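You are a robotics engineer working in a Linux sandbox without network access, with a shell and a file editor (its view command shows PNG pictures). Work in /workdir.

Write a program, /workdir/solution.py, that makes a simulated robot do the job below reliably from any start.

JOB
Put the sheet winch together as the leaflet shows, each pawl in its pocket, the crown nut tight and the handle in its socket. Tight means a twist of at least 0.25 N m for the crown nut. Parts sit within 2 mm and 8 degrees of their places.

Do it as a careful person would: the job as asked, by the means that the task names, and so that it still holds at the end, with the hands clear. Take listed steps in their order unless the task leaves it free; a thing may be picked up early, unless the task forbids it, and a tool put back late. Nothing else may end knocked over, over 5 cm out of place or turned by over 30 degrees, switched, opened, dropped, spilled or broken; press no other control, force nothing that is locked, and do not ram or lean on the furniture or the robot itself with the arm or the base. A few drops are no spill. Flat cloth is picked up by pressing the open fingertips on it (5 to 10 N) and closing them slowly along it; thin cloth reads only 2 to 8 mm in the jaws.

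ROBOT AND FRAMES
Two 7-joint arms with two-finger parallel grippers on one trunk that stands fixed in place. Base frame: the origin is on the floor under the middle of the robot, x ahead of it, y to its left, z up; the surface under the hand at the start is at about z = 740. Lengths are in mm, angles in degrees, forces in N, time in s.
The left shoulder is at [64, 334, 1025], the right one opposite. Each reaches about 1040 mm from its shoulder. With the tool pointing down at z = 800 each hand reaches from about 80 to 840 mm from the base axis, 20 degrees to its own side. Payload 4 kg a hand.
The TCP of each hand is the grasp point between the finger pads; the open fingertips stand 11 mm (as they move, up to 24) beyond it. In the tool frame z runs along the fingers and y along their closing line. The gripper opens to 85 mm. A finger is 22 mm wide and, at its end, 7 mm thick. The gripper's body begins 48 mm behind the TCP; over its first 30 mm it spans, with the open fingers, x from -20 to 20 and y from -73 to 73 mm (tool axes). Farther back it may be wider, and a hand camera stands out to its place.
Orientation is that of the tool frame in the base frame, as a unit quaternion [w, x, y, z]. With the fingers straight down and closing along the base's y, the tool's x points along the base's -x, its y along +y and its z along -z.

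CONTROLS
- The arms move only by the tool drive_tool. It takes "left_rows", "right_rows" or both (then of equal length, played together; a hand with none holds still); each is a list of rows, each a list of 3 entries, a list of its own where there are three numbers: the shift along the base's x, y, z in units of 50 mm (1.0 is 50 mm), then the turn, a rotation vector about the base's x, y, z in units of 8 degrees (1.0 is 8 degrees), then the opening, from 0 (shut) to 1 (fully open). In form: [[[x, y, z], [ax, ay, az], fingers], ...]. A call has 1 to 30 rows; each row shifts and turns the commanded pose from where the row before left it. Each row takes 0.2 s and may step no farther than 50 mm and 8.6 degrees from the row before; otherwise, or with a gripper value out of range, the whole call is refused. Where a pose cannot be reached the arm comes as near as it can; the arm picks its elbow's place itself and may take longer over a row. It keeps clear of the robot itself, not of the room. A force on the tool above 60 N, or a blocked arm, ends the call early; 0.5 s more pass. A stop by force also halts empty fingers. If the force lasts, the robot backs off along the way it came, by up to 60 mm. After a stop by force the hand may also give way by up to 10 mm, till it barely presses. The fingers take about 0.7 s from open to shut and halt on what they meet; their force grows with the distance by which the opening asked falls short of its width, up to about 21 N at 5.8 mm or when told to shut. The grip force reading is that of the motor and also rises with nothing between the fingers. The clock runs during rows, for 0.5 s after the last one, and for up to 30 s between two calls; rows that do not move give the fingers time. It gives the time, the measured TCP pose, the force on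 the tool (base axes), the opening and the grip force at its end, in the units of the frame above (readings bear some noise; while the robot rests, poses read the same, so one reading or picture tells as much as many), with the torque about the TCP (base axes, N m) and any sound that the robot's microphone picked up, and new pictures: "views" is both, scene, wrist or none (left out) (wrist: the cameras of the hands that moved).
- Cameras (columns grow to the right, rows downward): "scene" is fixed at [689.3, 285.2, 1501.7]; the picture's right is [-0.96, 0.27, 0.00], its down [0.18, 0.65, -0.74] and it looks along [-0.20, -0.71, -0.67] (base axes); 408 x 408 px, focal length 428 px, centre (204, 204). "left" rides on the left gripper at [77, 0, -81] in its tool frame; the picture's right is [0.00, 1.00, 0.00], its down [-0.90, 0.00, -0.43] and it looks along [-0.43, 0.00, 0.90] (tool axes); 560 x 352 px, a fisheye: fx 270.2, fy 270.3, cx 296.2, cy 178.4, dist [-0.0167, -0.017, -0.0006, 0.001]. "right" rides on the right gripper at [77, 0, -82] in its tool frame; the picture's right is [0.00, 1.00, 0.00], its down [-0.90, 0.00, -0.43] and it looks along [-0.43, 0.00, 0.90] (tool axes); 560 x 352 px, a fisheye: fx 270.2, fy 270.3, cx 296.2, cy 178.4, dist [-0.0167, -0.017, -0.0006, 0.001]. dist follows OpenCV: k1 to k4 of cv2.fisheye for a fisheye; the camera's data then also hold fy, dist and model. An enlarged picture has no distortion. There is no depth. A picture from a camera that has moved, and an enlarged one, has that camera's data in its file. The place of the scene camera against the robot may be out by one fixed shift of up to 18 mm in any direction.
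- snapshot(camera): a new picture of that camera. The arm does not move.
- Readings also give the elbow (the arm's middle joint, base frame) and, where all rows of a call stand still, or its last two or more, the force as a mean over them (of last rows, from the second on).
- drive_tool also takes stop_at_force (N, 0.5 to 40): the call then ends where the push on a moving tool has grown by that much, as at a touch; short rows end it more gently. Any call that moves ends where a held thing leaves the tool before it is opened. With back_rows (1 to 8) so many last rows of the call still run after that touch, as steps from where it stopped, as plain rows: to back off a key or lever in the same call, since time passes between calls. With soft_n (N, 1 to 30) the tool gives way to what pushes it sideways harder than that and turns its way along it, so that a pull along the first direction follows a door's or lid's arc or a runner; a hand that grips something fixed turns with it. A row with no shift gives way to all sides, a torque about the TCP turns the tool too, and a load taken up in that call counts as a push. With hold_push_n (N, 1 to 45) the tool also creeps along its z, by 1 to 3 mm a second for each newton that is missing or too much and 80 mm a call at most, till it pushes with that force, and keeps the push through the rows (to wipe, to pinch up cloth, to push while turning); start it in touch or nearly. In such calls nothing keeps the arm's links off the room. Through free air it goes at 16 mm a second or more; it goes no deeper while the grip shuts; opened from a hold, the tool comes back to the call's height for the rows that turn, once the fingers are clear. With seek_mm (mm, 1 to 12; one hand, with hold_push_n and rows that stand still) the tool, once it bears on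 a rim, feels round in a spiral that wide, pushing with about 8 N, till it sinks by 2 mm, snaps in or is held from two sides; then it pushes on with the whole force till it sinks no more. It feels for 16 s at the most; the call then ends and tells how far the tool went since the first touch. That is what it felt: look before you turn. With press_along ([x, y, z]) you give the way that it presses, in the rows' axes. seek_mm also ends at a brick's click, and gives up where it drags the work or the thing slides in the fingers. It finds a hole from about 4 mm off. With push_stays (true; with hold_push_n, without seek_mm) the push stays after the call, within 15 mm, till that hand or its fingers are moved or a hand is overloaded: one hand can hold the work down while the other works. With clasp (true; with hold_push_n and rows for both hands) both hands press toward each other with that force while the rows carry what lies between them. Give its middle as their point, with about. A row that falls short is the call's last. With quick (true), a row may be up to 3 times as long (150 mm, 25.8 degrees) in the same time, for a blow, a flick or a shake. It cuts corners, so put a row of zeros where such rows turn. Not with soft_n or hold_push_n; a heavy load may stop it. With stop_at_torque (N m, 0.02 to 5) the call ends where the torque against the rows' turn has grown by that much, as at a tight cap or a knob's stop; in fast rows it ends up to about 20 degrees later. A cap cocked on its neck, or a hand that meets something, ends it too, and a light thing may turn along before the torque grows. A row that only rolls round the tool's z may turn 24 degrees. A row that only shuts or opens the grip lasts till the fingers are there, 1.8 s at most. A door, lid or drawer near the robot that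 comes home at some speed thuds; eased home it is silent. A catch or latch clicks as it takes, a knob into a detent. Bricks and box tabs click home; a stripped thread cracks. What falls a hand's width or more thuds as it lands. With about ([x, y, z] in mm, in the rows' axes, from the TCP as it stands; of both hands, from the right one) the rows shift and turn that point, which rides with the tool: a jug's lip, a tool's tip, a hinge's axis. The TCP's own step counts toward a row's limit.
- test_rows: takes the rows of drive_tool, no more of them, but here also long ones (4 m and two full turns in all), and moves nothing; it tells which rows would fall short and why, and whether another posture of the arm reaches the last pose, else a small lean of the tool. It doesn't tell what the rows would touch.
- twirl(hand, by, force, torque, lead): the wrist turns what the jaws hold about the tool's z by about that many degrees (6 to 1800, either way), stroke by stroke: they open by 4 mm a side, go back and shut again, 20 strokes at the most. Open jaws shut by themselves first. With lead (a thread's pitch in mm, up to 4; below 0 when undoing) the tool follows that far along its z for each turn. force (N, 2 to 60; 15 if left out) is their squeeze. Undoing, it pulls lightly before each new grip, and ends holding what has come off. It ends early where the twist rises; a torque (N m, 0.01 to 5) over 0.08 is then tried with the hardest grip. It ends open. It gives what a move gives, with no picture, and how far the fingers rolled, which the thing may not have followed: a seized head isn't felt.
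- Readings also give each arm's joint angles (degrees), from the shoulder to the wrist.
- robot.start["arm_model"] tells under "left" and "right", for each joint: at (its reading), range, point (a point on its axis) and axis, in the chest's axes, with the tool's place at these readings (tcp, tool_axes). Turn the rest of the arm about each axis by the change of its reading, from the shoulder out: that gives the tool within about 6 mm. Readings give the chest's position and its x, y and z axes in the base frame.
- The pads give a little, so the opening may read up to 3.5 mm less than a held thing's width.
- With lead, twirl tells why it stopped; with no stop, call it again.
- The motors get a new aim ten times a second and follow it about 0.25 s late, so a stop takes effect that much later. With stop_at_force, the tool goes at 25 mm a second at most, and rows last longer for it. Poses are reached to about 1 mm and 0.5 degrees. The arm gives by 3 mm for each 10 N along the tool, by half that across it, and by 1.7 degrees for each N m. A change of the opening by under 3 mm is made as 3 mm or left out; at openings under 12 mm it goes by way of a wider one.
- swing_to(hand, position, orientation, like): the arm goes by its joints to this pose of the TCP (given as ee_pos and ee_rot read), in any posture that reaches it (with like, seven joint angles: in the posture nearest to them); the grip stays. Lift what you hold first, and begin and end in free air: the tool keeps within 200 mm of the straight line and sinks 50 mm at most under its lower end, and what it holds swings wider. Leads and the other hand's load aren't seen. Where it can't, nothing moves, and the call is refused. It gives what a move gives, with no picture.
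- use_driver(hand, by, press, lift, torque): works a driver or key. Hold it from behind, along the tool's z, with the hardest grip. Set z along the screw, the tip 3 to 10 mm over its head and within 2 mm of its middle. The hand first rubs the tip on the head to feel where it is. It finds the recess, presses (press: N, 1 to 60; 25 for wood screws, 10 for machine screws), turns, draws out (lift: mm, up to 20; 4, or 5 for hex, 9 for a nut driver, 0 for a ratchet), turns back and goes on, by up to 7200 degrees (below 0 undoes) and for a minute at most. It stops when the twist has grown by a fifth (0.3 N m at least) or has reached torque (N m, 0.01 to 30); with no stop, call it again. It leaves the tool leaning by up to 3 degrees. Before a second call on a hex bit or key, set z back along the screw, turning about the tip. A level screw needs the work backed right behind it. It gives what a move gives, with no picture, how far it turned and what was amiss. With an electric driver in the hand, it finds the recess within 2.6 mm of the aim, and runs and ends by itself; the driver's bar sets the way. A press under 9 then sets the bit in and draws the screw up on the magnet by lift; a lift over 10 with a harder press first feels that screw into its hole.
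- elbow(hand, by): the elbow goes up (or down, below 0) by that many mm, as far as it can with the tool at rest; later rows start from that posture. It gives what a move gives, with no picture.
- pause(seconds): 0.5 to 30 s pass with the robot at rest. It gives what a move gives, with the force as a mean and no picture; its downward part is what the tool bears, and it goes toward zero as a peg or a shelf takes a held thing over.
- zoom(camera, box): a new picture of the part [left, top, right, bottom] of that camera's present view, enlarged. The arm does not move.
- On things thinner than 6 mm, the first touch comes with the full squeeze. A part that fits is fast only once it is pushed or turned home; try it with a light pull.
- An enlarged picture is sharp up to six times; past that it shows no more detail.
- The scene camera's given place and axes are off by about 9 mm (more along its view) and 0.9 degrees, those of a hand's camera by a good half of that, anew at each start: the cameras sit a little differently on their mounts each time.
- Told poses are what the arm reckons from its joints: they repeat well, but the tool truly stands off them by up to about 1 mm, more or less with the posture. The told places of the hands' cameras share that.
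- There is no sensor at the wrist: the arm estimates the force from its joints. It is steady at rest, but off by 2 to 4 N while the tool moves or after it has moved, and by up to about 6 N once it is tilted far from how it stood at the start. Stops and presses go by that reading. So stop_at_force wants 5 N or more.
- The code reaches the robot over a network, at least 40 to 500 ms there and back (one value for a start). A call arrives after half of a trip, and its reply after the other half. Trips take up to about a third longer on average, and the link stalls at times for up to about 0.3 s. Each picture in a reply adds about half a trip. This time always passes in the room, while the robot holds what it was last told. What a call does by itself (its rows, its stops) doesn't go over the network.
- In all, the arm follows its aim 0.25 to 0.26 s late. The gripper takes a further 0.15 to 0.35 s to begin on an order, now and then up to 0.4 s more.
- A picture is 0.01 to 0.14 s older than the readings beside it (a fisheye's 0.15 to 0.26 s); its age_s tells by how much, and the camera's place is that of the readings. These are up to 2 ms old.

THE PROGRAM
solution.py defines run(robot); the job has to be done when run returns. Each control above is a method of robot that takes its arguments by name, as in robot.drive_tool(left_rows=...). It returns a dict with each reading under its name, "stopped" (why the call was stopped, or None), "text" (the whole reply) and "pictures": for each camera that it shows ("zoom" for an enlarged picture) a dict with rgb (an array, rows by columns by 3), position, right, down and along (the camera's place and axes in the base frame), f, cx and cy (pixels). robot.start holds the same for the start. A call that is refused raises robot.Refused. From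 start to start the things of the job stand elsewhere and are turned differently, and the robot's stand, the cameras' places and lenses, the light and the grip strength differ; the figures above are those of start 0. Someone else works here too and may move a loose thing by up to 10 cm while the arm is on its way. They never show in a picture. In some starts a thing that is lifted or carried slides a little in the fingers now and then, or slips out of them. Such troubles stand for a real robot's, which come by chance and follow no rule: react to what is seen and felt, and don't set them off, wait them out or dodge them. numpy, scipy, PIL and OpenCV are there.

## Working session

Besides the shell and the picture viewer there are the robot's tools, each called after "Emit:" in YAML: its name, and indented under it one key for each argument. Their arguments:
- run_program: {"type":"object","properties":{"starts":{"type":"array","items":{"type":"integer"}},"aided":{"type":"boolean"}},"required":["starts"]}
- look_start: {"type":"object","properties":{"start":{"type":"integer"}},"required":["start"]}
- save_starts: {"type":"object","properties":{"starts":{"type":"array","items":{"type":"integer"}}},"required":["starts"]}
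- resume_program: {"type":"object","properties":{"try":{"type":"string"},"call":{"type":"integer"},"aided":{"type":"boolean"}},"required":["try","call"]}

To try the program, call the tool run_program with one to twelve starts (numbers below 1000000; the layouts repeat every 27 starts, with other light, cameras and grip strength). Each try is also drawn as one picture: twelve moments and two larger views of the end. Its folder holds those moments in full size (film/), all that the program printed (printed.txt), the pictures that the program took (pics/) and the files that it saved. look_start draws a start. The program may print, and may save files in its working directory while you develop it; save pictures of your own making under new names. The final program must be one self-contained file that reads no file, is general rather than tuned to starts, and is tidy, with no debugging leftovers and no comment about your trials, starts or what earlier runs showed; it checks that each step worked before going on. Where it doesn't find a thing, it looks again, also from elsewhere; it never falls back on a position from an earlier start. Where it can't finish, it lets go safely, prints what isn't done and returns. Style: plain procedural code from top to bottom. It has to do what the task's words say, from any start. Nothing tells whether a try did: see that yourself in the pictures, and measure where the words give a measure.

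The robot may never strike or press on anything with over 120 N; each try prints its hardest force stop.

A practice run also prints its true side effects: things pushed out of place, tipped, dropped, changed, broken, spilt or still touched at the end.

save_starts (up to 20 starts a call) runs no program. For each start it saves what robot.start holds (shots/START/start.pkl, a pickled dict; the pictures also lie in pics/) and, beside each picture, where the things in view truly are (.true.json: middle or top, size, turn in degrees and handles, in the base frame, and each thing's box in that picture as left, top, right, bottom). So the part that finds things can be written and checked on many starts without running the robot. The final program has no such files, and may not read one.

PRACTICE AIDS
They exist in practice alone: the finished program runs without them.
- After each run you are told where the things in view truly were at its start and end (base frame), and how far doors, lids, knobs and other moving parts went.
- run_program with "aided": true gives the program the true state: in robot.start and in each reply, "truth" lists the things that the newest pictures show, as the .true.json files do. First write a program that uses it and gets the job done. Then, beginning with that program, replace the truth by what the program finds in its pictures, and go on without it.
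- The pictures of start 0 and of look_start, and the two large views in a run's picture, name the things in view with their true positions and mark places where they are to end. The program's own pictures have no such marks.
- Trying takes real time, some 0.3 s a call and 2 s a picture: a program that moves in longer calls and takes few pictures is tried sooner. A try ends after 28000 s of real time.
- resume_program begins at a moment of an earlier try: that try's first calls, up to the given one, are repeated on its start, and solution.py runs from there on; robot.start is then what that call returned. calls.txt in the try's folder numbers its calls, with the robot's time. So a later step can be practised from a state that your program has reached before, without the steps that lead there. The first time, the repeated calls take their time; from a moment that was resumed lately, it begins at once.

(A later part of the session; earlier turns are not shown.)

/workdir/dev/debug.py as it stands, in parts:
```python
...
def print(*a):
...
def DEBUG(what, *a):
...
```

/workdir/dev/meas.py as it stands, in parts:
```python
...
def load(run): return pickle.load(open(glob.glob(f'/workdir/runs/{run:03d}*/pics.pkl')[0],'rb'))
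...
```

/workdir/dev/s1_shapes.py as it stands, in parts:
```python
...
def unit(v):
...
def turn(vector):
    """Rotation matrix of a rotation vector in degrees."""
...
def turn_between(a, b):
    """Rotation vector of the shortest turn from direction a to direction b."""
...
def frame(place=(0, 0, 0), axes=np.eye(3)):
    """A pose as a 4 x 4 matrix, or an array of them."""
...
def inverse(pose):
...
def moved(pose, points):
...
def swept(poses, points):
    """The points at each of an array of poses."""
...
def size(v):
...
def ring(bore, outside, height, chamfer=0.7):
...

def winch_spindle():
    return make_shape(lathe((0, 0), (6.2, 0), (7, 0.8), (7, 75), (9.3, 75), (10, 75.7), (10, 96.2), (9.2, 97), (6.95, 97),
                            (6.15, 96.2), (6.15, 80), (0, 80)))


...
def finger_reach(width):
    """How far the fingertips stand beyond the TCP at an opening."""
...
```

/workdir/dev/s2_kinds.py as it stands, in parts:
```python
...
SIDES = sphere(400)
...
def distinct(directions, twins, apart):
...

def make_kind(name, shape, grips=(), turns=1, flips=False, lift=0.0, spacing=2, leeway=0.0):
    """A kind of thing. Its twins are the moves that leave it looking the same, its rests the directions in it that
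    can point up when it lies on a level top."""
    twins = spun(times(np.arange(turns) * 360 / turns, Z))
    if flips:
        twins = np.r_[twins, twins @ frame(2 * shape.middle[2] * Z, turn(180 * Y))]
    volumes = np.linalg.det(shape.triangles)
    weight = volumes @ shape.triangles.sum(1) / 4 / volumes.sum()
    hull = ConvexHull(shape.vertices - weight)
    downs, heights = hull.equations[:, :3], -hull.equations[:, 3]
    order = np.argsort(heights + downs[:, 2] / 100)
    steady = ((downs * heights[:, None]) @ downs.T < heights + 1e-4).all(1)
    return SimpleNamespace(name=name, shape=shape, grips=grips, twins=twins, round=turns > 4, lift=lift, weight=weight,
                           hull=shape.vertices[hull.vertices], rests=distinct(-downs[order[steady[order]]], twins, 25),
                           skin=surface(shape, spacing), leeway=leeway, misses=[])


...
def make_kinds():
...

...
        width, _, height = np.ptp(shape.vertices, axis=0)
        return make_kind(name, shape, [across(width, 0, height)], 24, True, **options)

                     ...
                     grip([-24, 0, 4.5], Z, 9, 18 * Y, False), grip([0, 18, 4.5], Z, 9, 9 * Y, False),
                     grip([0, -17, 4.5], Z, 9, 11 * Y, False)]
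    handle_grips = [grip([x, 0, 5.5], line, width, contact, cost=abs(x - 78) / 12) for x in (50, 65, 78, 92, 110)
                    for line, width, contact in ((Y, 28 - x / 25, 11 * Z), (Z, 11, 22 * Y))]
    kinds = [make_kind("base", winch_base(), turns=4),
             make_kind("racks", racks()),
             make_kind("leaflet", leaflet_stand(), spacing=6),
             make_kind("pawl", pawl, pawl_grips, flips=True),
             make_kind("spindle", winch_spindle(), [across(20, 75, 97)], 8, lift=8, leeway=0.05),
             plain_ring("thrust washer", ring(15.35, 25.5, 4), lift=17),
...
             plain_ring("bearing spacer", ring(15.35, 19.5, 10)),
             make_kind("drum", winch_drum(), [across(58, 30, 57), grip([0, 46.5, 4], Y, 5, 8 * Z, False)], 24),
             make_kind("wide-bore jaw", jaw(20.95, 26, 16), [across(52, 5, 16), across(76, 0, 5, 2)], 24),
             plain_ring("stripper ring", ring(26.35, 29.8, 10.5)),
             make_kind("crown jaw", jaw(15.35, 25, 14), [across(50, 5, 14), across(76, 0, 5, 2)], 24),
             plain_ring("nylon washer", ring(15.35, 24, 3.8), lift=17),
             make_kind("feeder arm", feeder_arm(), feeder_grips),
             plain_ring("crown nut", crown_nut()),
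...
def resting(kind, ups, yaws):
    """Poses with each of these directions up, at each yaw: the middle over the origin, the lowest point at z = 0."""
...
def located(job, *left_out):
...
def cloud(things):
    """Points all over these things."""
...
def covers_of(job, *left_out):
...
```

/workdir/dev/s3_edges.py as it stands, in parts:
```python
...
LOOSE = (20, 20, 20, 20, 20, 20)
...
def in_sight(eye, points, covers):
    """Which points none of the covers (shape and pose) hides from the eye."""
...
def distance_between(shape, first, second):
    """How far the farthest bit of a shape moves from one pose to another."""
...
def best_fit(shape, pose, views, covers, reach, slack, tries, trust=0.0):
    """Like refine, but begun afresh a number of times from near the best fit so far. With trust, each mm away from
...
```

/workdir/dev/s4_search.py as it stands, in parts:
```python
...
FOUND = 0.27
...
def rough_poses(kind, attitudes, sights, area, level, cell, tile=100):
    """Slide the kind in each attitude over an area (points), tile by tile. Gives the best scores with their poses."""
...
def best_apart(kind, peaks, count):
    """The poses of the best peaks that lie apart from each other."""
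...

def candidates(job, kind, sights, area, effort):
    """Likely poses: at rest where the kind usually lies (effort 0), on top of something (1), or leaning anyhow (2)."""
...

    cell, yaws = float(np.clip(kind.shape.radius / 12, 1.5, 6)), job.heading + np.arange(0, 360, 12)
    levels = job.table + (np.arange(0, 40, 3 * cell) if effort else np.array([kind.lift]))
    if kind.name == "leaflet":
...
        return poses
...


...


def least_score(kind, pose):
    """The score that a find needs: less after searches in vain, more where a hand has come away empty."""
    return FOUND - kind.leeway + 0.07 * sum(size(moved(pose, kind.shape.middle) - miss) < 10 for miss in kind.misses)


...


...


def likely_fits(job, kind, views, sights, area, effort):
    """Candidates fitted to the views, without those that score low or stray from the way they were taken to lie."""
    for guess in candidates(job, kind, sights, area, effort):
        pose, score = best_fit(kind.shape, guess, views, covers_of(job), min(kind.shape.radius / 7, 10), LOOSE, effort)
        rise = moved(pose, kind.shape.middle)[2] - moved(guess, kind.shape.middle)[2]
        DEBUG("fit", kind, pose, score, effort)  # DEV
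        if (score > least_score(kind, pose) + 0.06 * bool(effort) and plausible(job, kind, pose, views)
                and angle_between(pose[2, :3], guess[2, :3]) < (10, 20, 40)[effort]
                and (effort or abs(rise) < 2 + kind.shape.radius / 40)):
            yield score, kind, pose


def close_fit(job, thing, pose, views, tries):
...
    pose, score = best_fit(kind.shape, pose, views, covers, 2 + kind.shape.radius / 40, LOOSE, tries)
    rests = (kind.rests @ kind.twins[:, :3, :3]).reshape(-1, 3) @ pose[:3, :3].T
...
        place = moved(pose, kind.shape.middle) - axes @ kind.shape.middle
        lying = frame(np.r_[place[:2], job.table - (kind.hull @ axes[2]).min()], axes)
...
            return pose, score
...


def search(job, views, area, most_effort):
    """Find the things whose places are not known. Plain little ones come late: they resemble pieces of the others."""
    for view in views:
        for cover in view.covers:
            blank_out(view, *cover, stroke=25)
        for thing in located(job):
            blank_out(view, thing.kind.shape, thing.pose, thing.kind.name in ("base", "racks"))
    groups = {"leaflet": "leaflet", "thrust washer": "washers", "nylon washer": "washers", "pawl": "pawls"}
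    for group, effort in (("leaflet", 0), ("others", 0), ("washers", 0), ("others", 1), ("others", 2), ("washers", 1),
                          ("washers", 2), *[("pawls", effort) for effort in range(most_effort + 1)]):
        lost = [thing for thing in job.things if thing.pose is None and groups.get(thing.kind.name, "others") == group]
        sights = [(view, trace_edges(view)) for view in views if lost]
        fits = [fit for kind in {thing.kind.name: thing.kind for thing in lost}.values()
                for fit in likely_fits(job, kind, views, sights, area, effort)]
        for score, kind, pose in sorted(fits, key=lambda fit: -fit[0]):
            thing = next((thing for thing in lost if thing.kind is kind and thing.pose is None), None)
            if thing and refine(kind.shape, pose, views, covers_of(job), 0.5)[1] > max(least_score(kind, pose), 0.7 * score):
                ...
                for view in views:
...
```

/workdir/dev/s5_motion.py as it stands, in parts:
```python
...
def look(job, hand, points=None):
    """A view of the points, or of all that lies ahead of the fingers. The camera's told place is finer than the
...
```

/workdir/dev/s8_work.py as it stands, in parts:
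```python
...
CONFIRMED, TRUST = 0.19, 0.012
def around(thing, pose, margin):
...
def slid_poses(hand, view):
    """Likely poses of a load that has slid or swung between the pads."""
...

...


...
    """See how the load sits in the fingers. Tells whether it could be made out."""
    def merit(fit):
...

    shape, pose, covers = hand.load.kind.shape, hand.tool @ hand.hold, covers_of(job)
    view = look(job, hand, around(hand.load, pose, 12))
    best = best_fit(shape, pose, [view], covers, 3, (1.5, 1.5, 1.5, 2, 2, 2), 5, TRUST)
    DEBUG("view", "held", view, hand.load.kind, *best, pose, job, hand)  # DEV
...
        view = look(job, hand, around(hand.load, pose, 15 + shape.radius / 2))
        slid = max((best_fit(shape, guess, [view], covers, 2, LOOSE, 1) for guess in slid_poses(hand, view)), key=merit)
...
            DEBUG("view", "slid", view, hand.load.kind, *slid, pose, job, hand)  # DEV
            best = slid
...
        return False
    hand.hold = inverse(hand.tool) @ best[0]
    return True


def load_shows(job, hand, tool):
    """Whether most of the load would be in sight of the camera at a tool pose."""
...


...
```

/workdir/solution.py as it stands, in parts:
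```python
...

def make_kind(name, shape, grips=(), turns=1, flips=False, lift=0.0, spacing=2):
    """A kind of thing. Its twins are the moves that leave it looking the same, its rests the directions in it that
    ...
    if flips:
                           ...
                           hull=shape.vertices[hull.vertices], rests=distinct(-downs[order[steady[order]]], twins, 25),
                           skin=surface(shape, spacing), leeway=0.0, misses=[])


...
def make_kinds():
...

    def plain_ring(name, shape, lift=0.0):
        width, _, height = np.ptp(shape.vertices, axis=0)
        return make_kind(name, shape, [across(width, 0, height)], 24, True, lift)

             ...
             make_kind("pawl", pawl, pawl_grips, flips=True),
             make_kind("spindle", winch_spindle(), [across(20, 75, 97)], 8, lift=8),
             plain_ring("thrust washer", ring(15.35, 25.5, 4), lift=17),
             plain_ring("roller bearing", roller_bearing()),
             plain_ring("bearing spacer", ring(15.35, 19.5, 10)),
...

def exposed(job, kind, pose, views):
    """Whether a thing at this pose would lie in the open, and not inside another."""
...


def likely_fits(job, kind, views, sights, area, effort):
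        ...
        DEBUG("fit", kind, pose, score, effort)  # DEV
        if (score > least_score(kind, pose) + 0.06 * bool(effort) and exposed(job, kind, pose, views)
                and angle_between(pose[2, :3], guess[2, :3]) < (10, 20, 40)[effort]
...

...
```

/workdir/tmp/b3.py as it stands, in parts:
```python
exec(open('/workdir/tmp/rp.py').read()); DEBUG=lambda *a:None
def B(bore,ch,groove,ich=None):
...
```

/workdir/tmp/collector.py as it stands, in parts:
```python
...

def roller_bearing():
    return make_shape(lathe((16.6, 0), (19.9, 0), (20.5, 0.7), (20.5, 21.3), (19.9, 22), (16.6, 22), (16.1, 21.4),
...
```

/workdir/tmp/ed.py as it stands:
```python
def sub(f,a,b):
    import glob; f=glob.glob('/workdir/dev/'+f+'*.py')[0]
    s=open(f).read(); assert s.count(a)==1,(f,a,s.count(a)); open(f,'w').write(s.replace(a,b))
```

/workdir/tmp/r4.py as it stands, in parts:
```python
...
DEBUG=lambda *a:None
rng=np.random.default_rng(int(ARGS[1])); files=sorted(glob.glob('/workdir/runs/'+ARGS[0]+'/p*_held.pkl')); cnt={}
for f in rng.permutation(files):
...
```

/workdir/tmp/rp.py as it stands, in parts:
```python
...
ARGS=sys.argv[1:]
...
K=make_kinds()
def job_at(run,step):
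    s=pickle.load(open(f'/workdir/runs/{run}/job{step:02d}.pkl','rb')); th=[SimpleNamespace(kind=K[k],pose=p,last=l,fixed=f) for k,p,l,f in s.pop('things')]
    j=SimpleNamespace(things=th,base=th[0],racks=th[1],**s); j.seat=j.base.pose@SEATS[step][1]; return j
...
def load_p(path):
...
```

View /workdir/tmp/m.png

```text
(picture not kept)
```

```bash
cd /workdir && python - <<'E'
exec(open('tmp/ed.py').read())
sub('s2',"lift=0.0, spacing=2):","lift=0.0, spacing=2, leeway=0.0):")
sub('s2',"leeway=0.0, misses=[])","leeway=leeway, misses=[])")
sub('s2','''    def plain_ring(name, shape, lift=0.0):''','''    def plain_ring(name, shape, **options):''')
sub('s2',"24, True, lift)","24, True, **options)")
sub('s2',"8, lift=8),","8, lift=8, leeway=0.05),")
sub('s2','plain_ring("roller bearing", roller_bearing()),','plain_ring("roller bearing", ring(16.1, 20.5, 22, 0.6), leeway=0.06),')
s=open('dev/s1_shapes.py').read(); a=s.index('def roller_bearing'); b=s.index('def winch_spindle'); open('dev/s1_shapes.py','w').write(s[:a]+s[b:])
s=open('dev/s4_search.py').read()
a=s.index('def candidates'); b=s.index('def least_score')
s=s[:a]+'''def candidates(job, kind, sights, area, effort):
    """Likely poses: at rest where the kind usually lies (effort 0), on top of something (1), or leaning anyhow (2)."""
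    def best_of(attitudes, spots):
        peaks = [peak for level in levels for peak in rough_poses(kind, attitudes, sights, spots, level, cell)]
        return best_apart(kind, [peak for peak in peaks if over_bench(job, moved(peak[1], kind.weight))], 15)

    cell, yaws = float(np.clip(kind.shape.radius / 12, 1.5, 6)), job.heading + np.arange(0, 360, 12)
    levels = job.table + (np.arange(0, 40, 3 * cell) if effort else np.array([kind.lift]))
    if kind.name == "leaflet":
        return best_of(resting(kind, [Z], job.heading + np.arange(-30, 31, 2)), area)
    poses = best_of(resting(kind, [Z] if kind.round and not effort else kind.rests, yaws), area)
    if effort < 2 or not poses:
        return poses
    leaning = resting(kind, distinct(SIDES, kind.twins, 11), yaws)
    return best_of(leaning[swept(leaning, kind.shape.middle[None])[:, 0, 2] < 65],
                   swept(np.array(poses[:8]), kind.shape.middle[None])[:, 0])


def over_bench(job, point):
    ahead, aside, _ = moved(inverse(job.base.pose), point)
    return ahead > -200 and abs(aside) < 600


'''+s[b:]
a=s.index('def exposed'); b=s.index('def likely_fits')
s=s[:a]+'''def distance_to(things, kind, pose):
    """How near a thing of this kind at this pose comes to the things, up to 60 mm."""
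    points = cloud(things)
    points = points[size(points - moved(pose, kind.shape.middle)) < kind.shape.radius + 60]
    return cKDTree(moved(pose, kind.skin)).query(points, distance_upper_bound=60)[0].min(initial=60)


def plausible(job, kind, pose, views):
    """Whether a thing could lie like that: not sunk in the bench, not high up in the air and not inside another."""
    points, height = moved(pose, kind.skin[::len(kind.skin) // 150]), moved(pose, kind.hull)[:, 2].min() - job.table
    return (height > -6 and (height < 20 or distance_to(located(job), kind, pose) < 5)
            and any(in_sight(view.pose[:3, 3], points, covers_of(job)).mean() > 0.35 for view in views))


'''+s[b:]
s=s.replace("and exposed(job, kind, pose, views)","and plausible(job, kind, pose, views)")
a=s.index('def close_fit'); b=s.index('def search(')
s=s[:a]+'''def close_fit(job, thing, pose, views, tries):
    """The thing's pose and its score. Lying at rest on the bench is preferred, the more so if it has nothing to lean on.
    A pawl looks much the same end for end, so both ways are tried."""
    kind, covers, fits = thing.kind, covers_of(job, thing), []
    pose, score = best_fit(kind.shape, pose, views, covers, 2 + kind.shape.radius / 40, LOOSE, tries)
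    rests = (kind.rests @ kind.twins[:, :3, :3]).reshape(-1, 3) @ pose[:3, :3].T
    for yaw in (0, 180) if kind.name == "pawl" else (0,):
        axes = turn(yaw * Z) @ turn(turn_between(rests[rests[:, 2].argmax()], Z)) @ pose[:3, :3]
        place = moved(pose, kind.shape.middle) - axes @ kind.shape.middle
        lying = frame(np.r_[place[:2], job.table - (kind.hull @ axes[2]).min()], axes)
        if yaw == 0 and distance_between(kind.shape, lying, pose) > 9:
            return pose, score
        fits.append(best_fit(kind.shape, lying, views, covers, 2.5, (5, 5, 0.1, 0.1, 0.1, 10), 4))
    lying, merit = max(fits, key=lambda fit: fit[1])
    alone = kind.name == "pawl" and distance_to(located(job, thing), kind, pose) > 4
    return (lying, max(merit, score)) if merit > (0.6 if alone else 0.85) * score else (pose, score)


'''+s[b:]
open('dev/s4_search.py','w').write(s)
s=open('dev/s8_work.py').read()
a=s.index('def measure_hold'); b=s.index('def load_shows')
s=s[:a]+'''def slack_in_grip(hand, pose):
    """How far a load at this pose would be from touching both pads."""
    tip, points = finger_reach(hand.grip_width), moved(inverse(hand.tool) @ pose, hand.load.kind.skin)
    beyond = np.maximum(abs(points[:, [0, 2]] - [0, tip - 19]) - [11, 19], 0)
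    return max(np.hypot(size(beyond), 3 * (points[:, 1] - side * hand.grip_width / 2)).min() for side in (1, -1))


def measure_hold(job, hand, search=True):
    """See how the load sits in the fingers. Tells whether it could be made out."""
    def merit(fit):
        return (fit[1] - 0.05 * np.log1p(distance_between(shape, fit[0], pose))
                - 0.03 * max(slack_in_grip(hand, fit[0]) - 2, 0))

    shape, pose, covers = hand.load.kind.shape, hand.tool @ hand.hold, covers_of(job)
    view = look(job, hand, around(hand.load, pose, 12))
    best = best_fit(shape, pose, [view], covers, 3, (1.5, 1.5, 1.5, 2, 2, 2), 5, TRUST)
    DEBUG("view", "held", view, hand.load.kind, *best, pose, job, hand)  # DEV
    if search and (best[1] < FOUND + 0.15 or distance_between(shape, best[0], pose) > 1.5):
        view = look(job, hand, around(hand.load, pose, 15 + shape.radius / 2))
        slid = max((best_fit(shape, guess, [view], covers, 2, LOOSE, 1) for guess in slid_poses(hand, view)), key=merit)
        slid = max(slid, best_fit(shape, slid[0], [view], covers, 3, LOOSE, 5), key=merit)
        if merit(slid) > max(merit(best) + 0.03, 0.15):
            DEBUG("view", "slid", view, hand.load.kind, *slid, pose, job, hand)  # DEV
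            best = slid
    if best[1] < CONFIRMED - hand.load.kind.leeway:
        return False
    hand.hold = inverse(hand.tool) @ best[0]
    return True


'''+s[b:]
open('dev/s8_work.py','w').write(s)
E
cat > tmp/b2.py <<'E'
"measure_hold on saved pictures: nominal ghosts, and recovery from a slide"
exec(open('/workdir/tmp/rp.py').read()); DEBUG=lambda *a:None
rng=np.random.default_rng(0); R={}
for f in sorted(glob.glob('/workdir/runs/'+ARGS[0]+'/p*_held.pkl')):
    P=load_p(f); g=f.replace('%03d_held'%int(f[-12:-9]),'%03d_slid'%(int(f[-12:-9])+1)); W=load_p(g).view if os.path.exists(g) else P.view
    base=[p for k,p in P.things if k=='base'][0]
    if P.ref[2,3]-base[2,3]<dict(pawl=35,spindle=90).get(P.kind.name,170): continue
    job=SimpleNamespace(things=[SimpleNamespace(kind=K[k],pose=p) for k,p in P.things]); o=[]
    for amp in (0,6):
        Q=[W,P.view]; look=lambda *a:Q.pop(); pad=frame((finger_reach(P.load)-5)*Z); d=unit((P.tool[2,:3]+.4*rng.normal(size=3))*[1,0,1])
        slide=pad@frame(amp*d,turn(rng.normal()*amp*Y))@inverse(pad)
        h=SimpleNamespace(load=SimpleNamespace(kind=P.kind),tool=P.tool,hold=slide@inverse(P.tool)@P.ref,grip_width=P.load)
        ok=measure_hold(job,h); p=P.tool@h.hold; o.append(size(moved(p,P.kind.shape.middle)-moved(P.fit,P.kind.shape.middle)) if ok else 99)
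    R.setdefault(P.kind.name,[]).append(o+[slack_in_grip(h,P.fit)])
    if o[0]>1.5: print(P.view.tag,P.kind.name,round(P.score,2),round(o[0],1))
for n,v in R.items(): v=np.array(v); print(n[:8],len(v),'slide errors',v[v[:,1]>1.5,1],'slack',v[:,2].max().round(1))
E
export OMP_NUM_THREADS=1; (timeout 575 python tmp/b2.py '021_start5*' > tmp/o1 2>&1 &  timeout 575 python tmp/b2.py '021_start6*' > tmp/o2 2>&1; wait); cat tmp/o1 tmp/o2
```

```text
57/p028_held pawl 0.4 2.2
57/p053_held roller bearing 0.32 14.1
57/p058_held roller bearing 0.18 14.7
pawl 12 slide errors [ 4.7 99.   2.   2.3  2.2] slack 1.1
spindle 2 slide errors [6.8] slack 0.2
thrust w 2 slide errors [99.] slack 0.6
roller b 6 slide errors [12.  12.6  2.8 14.9] slack 4.5
bearing  2 slide errors [] slack 0.2
drum 1 slide errors [] slack 0.3
wide-bor 1 slide errors [] slack 0.3
stripper 1 slide errors [] slack 0.2
crown ja 1 slide errors [] slack 0.2
nylon wa 1 slide errors [] slack 0.2
feeder a 1 slide errors [] slack 0.3
crown nu 1 slide errors [] slack 1.1
handle 1 slide errors [8.3] slack 0.0
pawl 13 slide errors [11.2 99.   2.2  2.1 99.   4.2  2.7  2.1  3.9  3.4] slack 1.2
spindle 3 slide errors [] slack 0.6
thrust w 3 slide errors [5.2] slack 0.7
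roller b 7 slide errors [99.   8.2] slack 0.9
bearing  3 slide errors [3.5] slack 1.3
drum 3 slide errors [] slack 0.9
wide-bor 3 slide errors [] slack 0.7
stripper 3 slide errors [] slack 0.8
crown ja 3 slide errors [] slack 0.7
nylon wa 3 slide errors [] slack 1.3
feeder a 3 slide errors [] slack 0.8
crown nu 3 slide errors [] slack 1.6
handle 4 slide errors [3.5 6.8] slack 0.2
```

```bash
cd /workdir; ls; wc -l dev/*.py; cat dev/build.sh; ls tmp | head -100
```

```text
__pycache__
dev
pics
runs
shots
solution.py
start0
tmp
    39 dev/c1.py
    10 dev/calib0.py
    59 dev/debug.py
    21 dev/e1.py
    32 dev/e2.py
    13 dev/e3.py
    16 dev/e4.py
    44 dev/e5.py
    50 dev/e6.py
    56 dev/e7.py
    55 dev/e8.py
    14 dev/e9.py
    25 dev/fitbase.py
    53 dev/fitparts.py
   106 dev/meas.py
     7 dev/resume.py
   314 dev/s1_shapes.py
   126 dev/s2_kinds.py
   154 dev/s3_edges.py
   210 dev/s4_search.py
   253 dev/s5_motion.py
   137 dev/s6_find.py
   158 dev/s7_plan.py
   411 dev/s8_work.py
   105 dev/xlib.py
  2468 total
cd /workdir
if [ "$1" = final ]; then cat dev/s[0-9]_*.py | grep -v '# DEV$' > solution.py; else cat dev/s[0-9]_*.py dev/debug.py > solution.py; fi
python -m py_compile solution.py; wc -l solution.py
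a.txt
an.py
b.txt
b1.py
b2.py
b3.py
base.pkl
bases.pkl
cal4.pkl
cal_27.pkl
cal_28.pkl
cal_32.pkl
cal_33.pkl
cal_34.pkl
cal_35.pkl
cal_36.pkl
cal_41.pkl
cal_46.pkl
cal_48.pkl
cal_49.pkl
cal_52.pkl
collector.py
data.pkl
dk.py
ed.py
fake.py
lg.sh
log.txt
m.png
mont.py
noroute_left.pkl
noroute_right.pkl
o1
o1.txt
o2
o2.txt
old_s2.py
pk.py
r1.py
r2.py
r3.py
r4.py
r5.py
r6.py
r7.py
r8.py
rp.py
scenes.png
t.py
t1.py
t10.py
t11.py
t11_020_start31.log
t11_020_start55.log
t11_27.log
t11_32.log
t11_48.log
t12.py
t2.py
t3.py
t4.py
t5.py
t6.py
t7.py
t8.py
t9.py
truths.py
v.py
world_27.pkl
world_28.pkl
world_32.pkl
world_33.pkl
world_34.pkl
world_35.pkl
world_36.pkl
world_41.pkl
world_46.pkl
world_48.pkl
world_49.pkl
world_52.pkl
```

```bash
cd /workdir; cat dev/s8_work.py
```

```text
# ---------------------------------------------------------------- picking and putting

CONFIRMED, TRUST = 0.19, 0.012


def around(thing, pose, margin):
    return (moved(pose, thing.kind.hull)[:, None] + margin * sphere(12)).reshape(-1, 3)


def back_off(job, hand, opening):
    set_fingers(job, hand, opening)
    play(job, hand, rows_along(hand, [drawn_back(hand.tool, RETREAT)], 10) + still(hand, 2))


def pick_up(job, thing, plan):
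    """Look at the thing from close by, grip it and lift it clear."""
    hand, kind = plan.hand, thing.kind
    calibrate(job, hand)
    hand.opening, tool = opening_for(plan.width), plan.pose @ plan.grasp
    travel(job, hand, drawn_back(tool, APPROACH), [tool])
    view = look(job, hand, around(thing, plan.pose, 12))
    pose, score = best_fit(kind.shape, plan.pose, [view], covers_of(job, thing), 3, (5, 5, 0.3, 0.6, 0.6, 5), 4, TRUST)
    DEBUG("view", "pick", view, kind, pose, score, plan.pose, job, None)  # DEV
    rise = rise_to_clear(job, thing, pose)
    lose(thing)
    hand.shunned.append(tool)
    kind.misses.append(thing.last)
    if score < CONFIRMED:
        raise Trouble("the %s is not where it was" % kind.name)
    tool = pose @ plan.grasp
    if creep(job, hand, [drawn_back(tool, 45), tool], force=10) < 3:
        set_fingers(job, hand, 0)
    DEBUG("grip", hand.width, plan.width, hand.tool[:3, 3] - tool[:3, 3])  # DEV
    if not -4 < hand.width - plan.width < 2:
        back_off(job, hand, opening_for(plan.width))
        raise Trouble("the %s was not gripped" % kind.name)
    hand.shunned.pop()
    kind.misses.pop()
    hand.load, hand.hold, hand.grip_width = thing, inverse(hand.tool) @ pose, plan.width
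    if creep(job, hand, [frame(rise * Z) @ hand.tool], force=18) > 5:
        creep(job, hand, [tool])
        hand.load = None
        hand.shunned.append(tool)
        back_off(job, hand, opening_for(plan.width))
        raise Trouble("the %s does not come up" % kind.name)


def align(job, view, covers, point):
    """Move the view so that the base shows where it is known to be. Gives the shift that this makes at a point."""
    pose, score = refine(job.base.kind.shape, job.base.pose, [view], covers, 1.5, (1, 1, 1, 0.1, 0.1, 0.1))
    correction = job.base.pose @ inverse(pose)
    shift = moved(correction, point) - point
    DEBUG("align", shift, score)  # DEV
    if score < FOUND or size(shift) > 4:
        return np.zeros(3)
    view.pose = correction @ view.pose
    return shift


def true_up(job, hand, covers):
    """See from the base where the hand truly is."""
    view = look(job, hand, moved(job.base.pose, grid_of((-70, 70), (-70, 70)) + 20 * Z))
    shift = align(job, view, covers_of(job, job.base) + covers, hand.tool[:3, 3])
    hand.offset, hand.tool = hand.offset + shift, frame(shift) @ hand.tool


def slid_poses(hand, view):
    """Likely poses of a load that has slid or swung between the pads."""
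    shape, pad = hand.load.kind.shape, frame((finger_reach(hand.grip_width) - 5) * Z)
    xx, xy, yy = cv2.split(view.energy / np.float32(4))
    headings = cv2.GaussianBlur(np.dstack([xx - yy, 2 * xy]) / (xx + yy + 40)[..., None], (0, 0), view.f / 130)
    shifts, peaks = grid_of(np.arange(-18, 19, 1.5), np.arange(-18, 19, 1.5)) @ hand.tool[:3, [0, 2, 1]].T, []
    for pose in hand.tool @ pad @ spun(times(range(-120, 121, 4), Y)) @ inverse(pad) @ hand.hold:
        index = showing(view, shape, pose, [])
        points = moved(pose, shape.points[index])
        angle = 2 * np.radians(bearing(project(view, moved(pose, (shape.points + shape.along)[index])) - project(view, points)))
        wanted = -np.c_[np.cos(angle), np.sin(angle)] * shape.length[index, None] / (shape.length[index].sum() + 60)
        merit = np.einsum("sni,ni->s", pick_pixels(headings, project(view, points + shifts[:, None])), wanted)
        peaks.append((merit.max(), frame(shifts[merit.argmax()]) @ pose))
    return [pose for _, pose in sorted(peaks, key=lambda peak: -peak[0])[:10]]


def slack_in_grip(hand, pose):
    """How far a load at this pose would be from touching both pads."""
    tip, points = finger_reach(hand.grip_width), moved(inverse(hand.tool) @ pose, hand.load.kind.skin)
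    beyond = np.maximum(abs(points[:, [0, 2]] - [0, tip - 19]) - [11, 19], 0)
    return max(np.hypot(size(beyond), 3 * (points[:, 1] - side * hand.grip_width / 2)).min() for side in (1, -1))


def measure_hold(job, hand, search=True):
    """See how the load sits in the fingers. Tells whether it could be made out."""
    def merit(fit):
        return (fit[1] - 0.05 * np.log1p(distance_between(shape, fit[0], pose))
                - 0.03 * max(slack_in_grip(hand, fit[0]) - 2, 0))

    shape, pose, covers = hand.load.kind.shape, hand.tool @ hand.hold, covers_of(job)
    view = look(job, hand, around(hand.load, pose, 12))
    best = best_fit(shape, pose, [view], covers, 3, (1.5, 1.5, 1.5, 2, 2, 2), 5, TRUST)
    DEBUG("view", "held", view, hand.load.kind, *best, pose, job, hand)  # DEV
    if search and (best[1] < FOUND + 0.15 or distance_between(shape, best[0], pose) > 1.5):
        view = look(job, hand, around(hand.load, pose, 15 + shape.radius / 2))
        slid = max((best_fit(shape, guess, [view], covers, 2, LOOSE, 1) for guess in slid_poses(hand, view)), key=merit)
        slid = max(slid, best_fit(shape, slid[0], [view], covers, 3, LOOSE, 5), key=merit)
        if merit(slid) > max(merit(best) + 0.03, 0.15):
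            DEBUG("view", "slid", view, hand.load.kind, *slid, pose, job, hand)  # DEV
            best = slid
    if best[1] < CONFIRMED - hand.load.kind.leeway:
        return False
    hand.hold = inverse(hand.tool) @ best[0]
    return True


def load_shows(job, hand, tool):
    """Whether most of the load would be in sight of the camera at a tool pose."""
    return in_sight((tool @ CAMERA)[:3, 3], moved(tool @ hand.hold, hand.load.kind.hull), covers_of(job)).mean() > 0.4


def hold_over(job, hand, places, place):
    """Bring the load over one of the places, or just beside it, and check its hold there. Gives that place and the tool
    poses over it and at it."""
    for looks in range(4):
        tool = places.poses[place] @ inverse(hand.hold)
        if looks and (size(tool[:3, 3] - aim[:3, 3]) > 5 or size(turn_vector(tool[:3, :3] @ aim[:3, :3].T)) > 5):
            place = plan_put(job, hand, places, place)
            if place is None:
                break
            tool = places.poses[place] @ inverse(hand.hold)
        elif looks:
            return place, frame(places.rises[place] * Z) @ tool, tool
        aim, over = tool, frame(places.rises[place] * Z) @ tool
        stops = frame(times([0, -35, 35], over[:3, 1] * [1, 1, 0])) @ over
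        unclear = [not load_shows(job, hand, over) or hand.load.kind.name == "handle", 0.4, 0.4]
        stops = stops[np.argsort(strain(hand, stops) + 9 * np.array(unclear))]
        travel(job, hand, next((stop for stop in stops if route(job, hand, stop)), over), [over, tool])
        if not measure_hold(job, hand) and places.exact:
            break
        if places.exact:
            true_up(job, hand, [(hand.load.kind.shape, hand.tool @ hand.hold)])
    hand.shunned.append(aim)
    raise Trouble("the %s sits badly in the fingers" % hand.load.kind.name)


def release(job, hand):
    """Let go, opening wide if there is room for that, and draw back."""
    thing, hand.load, opening = hand.load, None, min(hand.grip_width + 30, OPEN)
    if (gap(hand_space(hand.grip_width, opening, RETREAT), moved(inverse(hand.tool), cloud(located(job)))).min() < 3
            or moved(hand.tool, gripper(round(opening)).points)[:, 2].min() < job.table + 3):
        opening = opening_for(hand.grip_width)
    thing.pose = hand.tool @ hand.hold
    back_off(job, hand, opening)


def put_down(job, hand, places, place):
    thing = hand.load
    creep(job, hand, hold_over(job, hand, places, place)[1:], step=4, force=6)
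    release(job, hand)
    search_round(job, middle_of(thing))


def move_aside(job, thing):
    """Lay a thing on a free spot, as upright as can be, and see what it has left behind. Tells whether there is a way
    to do so."""
    places = free_places(job, thing)
    plan = plan_carry(job, thing, places) if len(places.poses) else None
    if plan:
        spot = middle_of(thing)
        pick_up(job, thing, plan)
        put_down(job, plan.hand, places, plan.place)
        search_round(job, spot)
    return bool(plan)


def lies_at(kind, pose, place, slack):
    """Whether a pose is that place, give or take slack mm, and three times as many degrees."""
    off = inverse(place) @ pose
    askew = angle_between(off[:3, 2], Z) if kind.round else size(turn_vector(off[:3, :3]))
    return size(off[:2, 3]) < slack and abs(off[2, 3]) < slack and askew < 3 * slack


def insert(job, hand, places, place):
    """Lower the load into its place, feeling for the way in where it catches; let it go if it is seen to be in.
    Gives the place."""
    for _ in range(3):
        place, over, tool = hold_over(job, hand, places, place)
        creep(job, hand, [over, tool], step=4, force=7)
        for _ in range(2):
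            if hand.tool[2, 3] - tool[2, 3] > 2.5:
                DEBUG("lowered", hand.tool[:3, 3] - tool[:3, 3])  # DEV
                play(job, hand, still(hand, 3), hold_push_n=8, seek_mm=3, press_along=[0, 0, -1])
                creep(job, hand, [frame((tool[2, 3] - hand.tool[2, 3]) * Z) @ hand.tool], step=4, force=9)
        if load_shows(job, hand, hand.tool):
            measure_hold(job, hand)
        DEBUG("lowered", (hand.tool @ hand.hold - places.poses[place])[:3, 3])  # DEV
        if lies_at(hand.load.kind, hand.tool @ hand.hold, places.poses[place], 3.5):
            release(job, hand)
            return place
        creep(job, hand, [frame((over[2, 3] - hand.tool[2, 3]) * Z) @ hand.tool], force=20)
    raise Trouble("the %s does not go in" % hand.load.kind.name)


def sits(job, thing, seat, views):
    """Whether the views show the thing in its seat."""
    pose, score = best_fit(thing.kind.shape, seat, views, covers_of(job, thing), 1 + thing.kind.shape.radius / 30,
                           (0.5, 0.5, 1.5, 2, 2, 2), 6, TRUST)
    DEBUG("view", "seat", views[0], thing.kind, pose, score, seat, job, None)  # DEV
    return score > FOUND and lies_at(thing.kind, pose, seat, 2.3)


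def check_seat(job, hand, thing, seat):
    """Look whether the thing sits: with the hand that has put it there, and if in doubt from other sides. If it does
    not, see whether it is elsewhere on the post."""
    thing.pose, thing.fixed = seat, True
    if hand and sits(job, thing, seat, [look(job, hand, around(thing, seat, 10))]):
        return True
    try:
        views = views_round(job, moved(job.base.pose, 80 * Z), 100 + thing.kind.shape.radius, 1.0)
    finally:
        thing.fixed = False
        lose(thing)
    for view in views:
        align(job, view, covers_of(job, job.base) + [(thing.kind.shape, seat)], seat[:3, 3])
    if sits(job, thing, seat, views):
        thing.pose, thing.fixed = seat, True
        return True
    guesses = [*frame(times(np.arange(0, job.table + 180 - seat[2, 3], 6), Z)) @ seat,
               *seat @ spun(times(np.arange(0, 360, 360 if thing.kind.round else 400 / thing.kind.shape.radius), Z))]
    pose, score = max((best_fit(thing.kind.shape, guess, views, covers_of(job), 5, LOOSE, 2) for guess in guesses),
                      key=lambda fit: fit[1])
    DEBUG("view", "post", views[0], thing.kind, pose, score, seat, job, None)  # DEV
    if score > FOUND + 0.08:
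        thing.pose, thing.fixed = pose, lies_at(thing.kind, pose, seat, 2.3)
    return thing.fixed


# ---------------------------------------------------------------- the job

def on_top_of(job, thing):
    """The uppermost of the loose things that lie on this one, or None."""
    below, pile = thing, [thing]
    while True:
        points, eye = cloud([below])[:-1], middle_of(below) + 3000 * Z
        above = [other for other in loose(job, *pile) if in_sight(eye, points, [(other.kind.shape, other.pose)]).mean() < 0.98]
        if not above:
            return None if below is thing else below
        below = above[0]
        pile.append(below)


def find_parts(job, name):
    """The loose parts of a kind, or none if a lost one turns out to be in the seat. Where things were lost or disturbed
    it looks again, then all over the bench and on the post, and at last under the things that could hide one."""
    def found():
        return [thing for thing in loose(job) if thing.kind.name == name]

    def lost():
        return [thing for thing in job.things if thing.pose is None and thing.kind.name == name]

    for thing in lost():
        if thing.last is not None and size(thing.last[:2] - job.seat[:2, 3]) < thing.kind.shape.radius:
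            if check_seat(job, None, thing, job.seat):
                return []
    for thing in job.things:
        if thing.pose is None and thing.last is not None:
            spot, thing.last = thing.last, None
            search_round(job, spot)
    if not found():
        lost()[0].kind.leeway = min(lost()[0].kind.leeway + 0.05, 0.1)
        survey(job)
    if not found() and check_seat(job, None, lost()[0], job.seat):
        return []
    for thing in sorted(loose(job), key=lambda thing: -thing.kind.shape.radius)[:4]:
        if not found() and thing.pose is not None:
            move_aside(job, on_top_of(job, thing) or thing)
    if not found():
        raise Trouble("no %s was found" % name)
    return found()


def fit_part(job, name):
    """Bring a part to the seat. If none can go there as it lies, make that possible first."""
    for _ in range(5):
        things = sorted(find_parts(job, name), key=lambda thing: size(middle_of(thing) - job.seat[:3, 3]))
        if not things:
            return
        for thing in things:
            places = seat_places(job, thing, job.seat)
            plan = None if on_top_of(job, thing) else plan_carry(job, thing, places)
            if plan:
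                break
        if plan:
            pick_up(job, thing, plan)
            if places.final[insert(job, plan.hand, places, plan.place)]:
                if check_seat(job, plan.hand, thing, job.seat):
                    return
                raise Trouble("the %s is not in its seat" % name)
        else:
            tree = cKDTree(cloud(things[:1])[:-1])
            near = [other for other in loose(job, *things) if tree.query(cloud([other]))[0].min() < 50]
            if not any(move_aside(job, on_top_of(job, thing) or thing) for thing in things + near):
                break
    raise Trouble("there is no way to take hold of the %s" % name)


def clear_base(job):
    """Take away whatever lies on the base, where it would be in the way."""
    for thing in sorted(loose(job), key=lambda thing: -middle_of(thing)[2]):
        if thing.pose is not None and size(cloud([thing])[:, :2] - job.base.pose[:2, 3]).min() < 70:
            move_aside(job, on_top_of(job, thing) or thing)


def tighten_nut(job):
    """Run the nut down its thread until the twist rises, and see that it is down."""
    nut, seat = next(thing for thing in job.things if thing.kind.name == "crown nut"), job.seat @ frame(-THREAD * Z)
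    if nut.pose is None or size((nut.pose - seat)[:2, 3]) > 3:
        fit_part(job, "crown nut")
    tools = frame(np.r_[seat[:2, 3], middle_of(nut)[2] - 2.5 + finger_reach(44)], turn(times(range(0, 360, 10), Z)) @ turn(180 * X))
    costs = np.array([strain(hand, tools) + strain(hand, drawn_back(tools, RETREAT)) for hand in job.hands])
    side, turned = np.unravel_index(costs.argmin(), costs.shape)
    hand, tool = job.hands[side], tools[turned]
    calibrate(job, hand)
    hand.opening = opening_for(44)
    travel(job, hand, drawn_back(tool, RETREAT), [tool])
    if creep(job, hand, [tool]) > 3:
        back_off(job, hand, hand.opening)
        raise Trouble("the fingers do not get round the crown nut")
    for _ in range(4):
        reply = note(job, job.robot.twirl(hand=hand.name, by=720, force=20, torque=NUT_TORQUE, lead=PITCH))
        DEBUG("twirl", reply["stopped"], hand.tool[:3, 3] - tool[:3, 3])  # DEV
        if reply["stopped"]:
            break
    back_off(job, hand, max(hand.width, hand.opening))
    if not check_seat(job, hand, nut, seat) or "rose to the torque" not in str(reply["stopped"]):
        raise Trouble("the crown nut is not tight")


def let_go(job):
    """Lay down whatever a hand still holds: on a free spot, or else gently on what lies below it."""
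    for hand in job.hands:
        with suppress(Trouble, job.robot.Refused):
            places = hand.load and free_places(job, hand.load)
            place = plan_put(job, hand, places, None) if places and len(places.poses) else None
            if place is not None:
                put_down(job, hand, places, place)
        with suppress(Trouble, job.robot.Refused):
            if hand.load:
                creep(job, hand, [frame((job.table - hand.tool[2, 3]) * Z) @ hand.tool], force=6)
                spot = hand.tool[:3, 3]
                release(job, hand)
                search_round(job, spot)


def persist(job, step, *arguments):
    """Try a step until it has worked. Tells whether it has."""
    for attempt in range(10):
        try:
            if attempt % 3 == 2 and job.surveys:
                survey(job)
            step(job, *arguments)
            return True
        except (Trouble, job.robot.Refused) as trouble:
            print("Trying again:", trouble)
            let_go(job)
    return False


def park_hands(job):
    for hand in sorted(job.hands, key=lambda hand: -abs(hand.tool[1, 3])):
        park(job, hand)


NUT_TORQUE, PITCH, THREAD = 0.45, 1.5, 6

SEATS = [*[("pawl", spun(angle * Z) @ frame([33.5, 0, 28])) for angle in (45, -45, 135, -135)],
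         *[(name, frame(height * Z)) for name, height in (
             ("spindle", 71), ("thrust washer", 41), ("roller bearing", 45), ("bearing spacer", 67), ("roller bearing", 77),
             ("drum", 34), ("wide-bore jaw", 91), ("stripper ring", 96), ("crown jaw", 107), ("nylon washer", 121),
             ("feeder arm", 125.5), ("crown nut", 134.5 + THREAD))],
         ("handle", frame(168 * Z, turn(-90 * Z)))]


def assemble(job):
    """Go through the leaflet's steps. Tells what is not done."""
    if not (persist(job, park_hands) and persist(job, find_base) and persist(job, survey)):
        return ["fit the " + name for name, _ in SEATS]
    for number, (name, seat) in enumerate(SEATS):
        later = ["fit the " + name for name, _ in SEATS[number + 1:]]
        DEBUG("step", job, number, name)  # DEV
        job.seat = job.base.pose @ seat
        persist(job, clear_base)
        if not persist(job, fit_part, name):
            return ["fit the " + name] + later
        if name == "crown nut" and not persist(job, tighten_nut):
            return ["tighten the crown nut"] + later
        for hand in job.hands:
            hand.shunned.clear()
    return []


def run(robot):
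    kinds, fixtures = make_kinds(), ["base", "racks", "leaflet"]
    things = [SimpleNamespace(kind=kinds[name], pose=None, last=None, fixed=name in fixtures)
              for name in fixtures + [name for name, _ in SEATS]]
    job = SimpleNamespace(robot=robot, hands=[make_hand(robot.start, name) for name in ("left", "right")], things=things,
                          base=things[0], racks=things[1], table=740.0, heading=0.0, surveys=0, seat=None,
                          chance=np.random.default_rng(0))
    note(job, robot.start)
    undone = assemble(job)
    persist(job, park_hands)
    print("Not done: " + ", ".join(undone) if undone else "The winch is together.")
```

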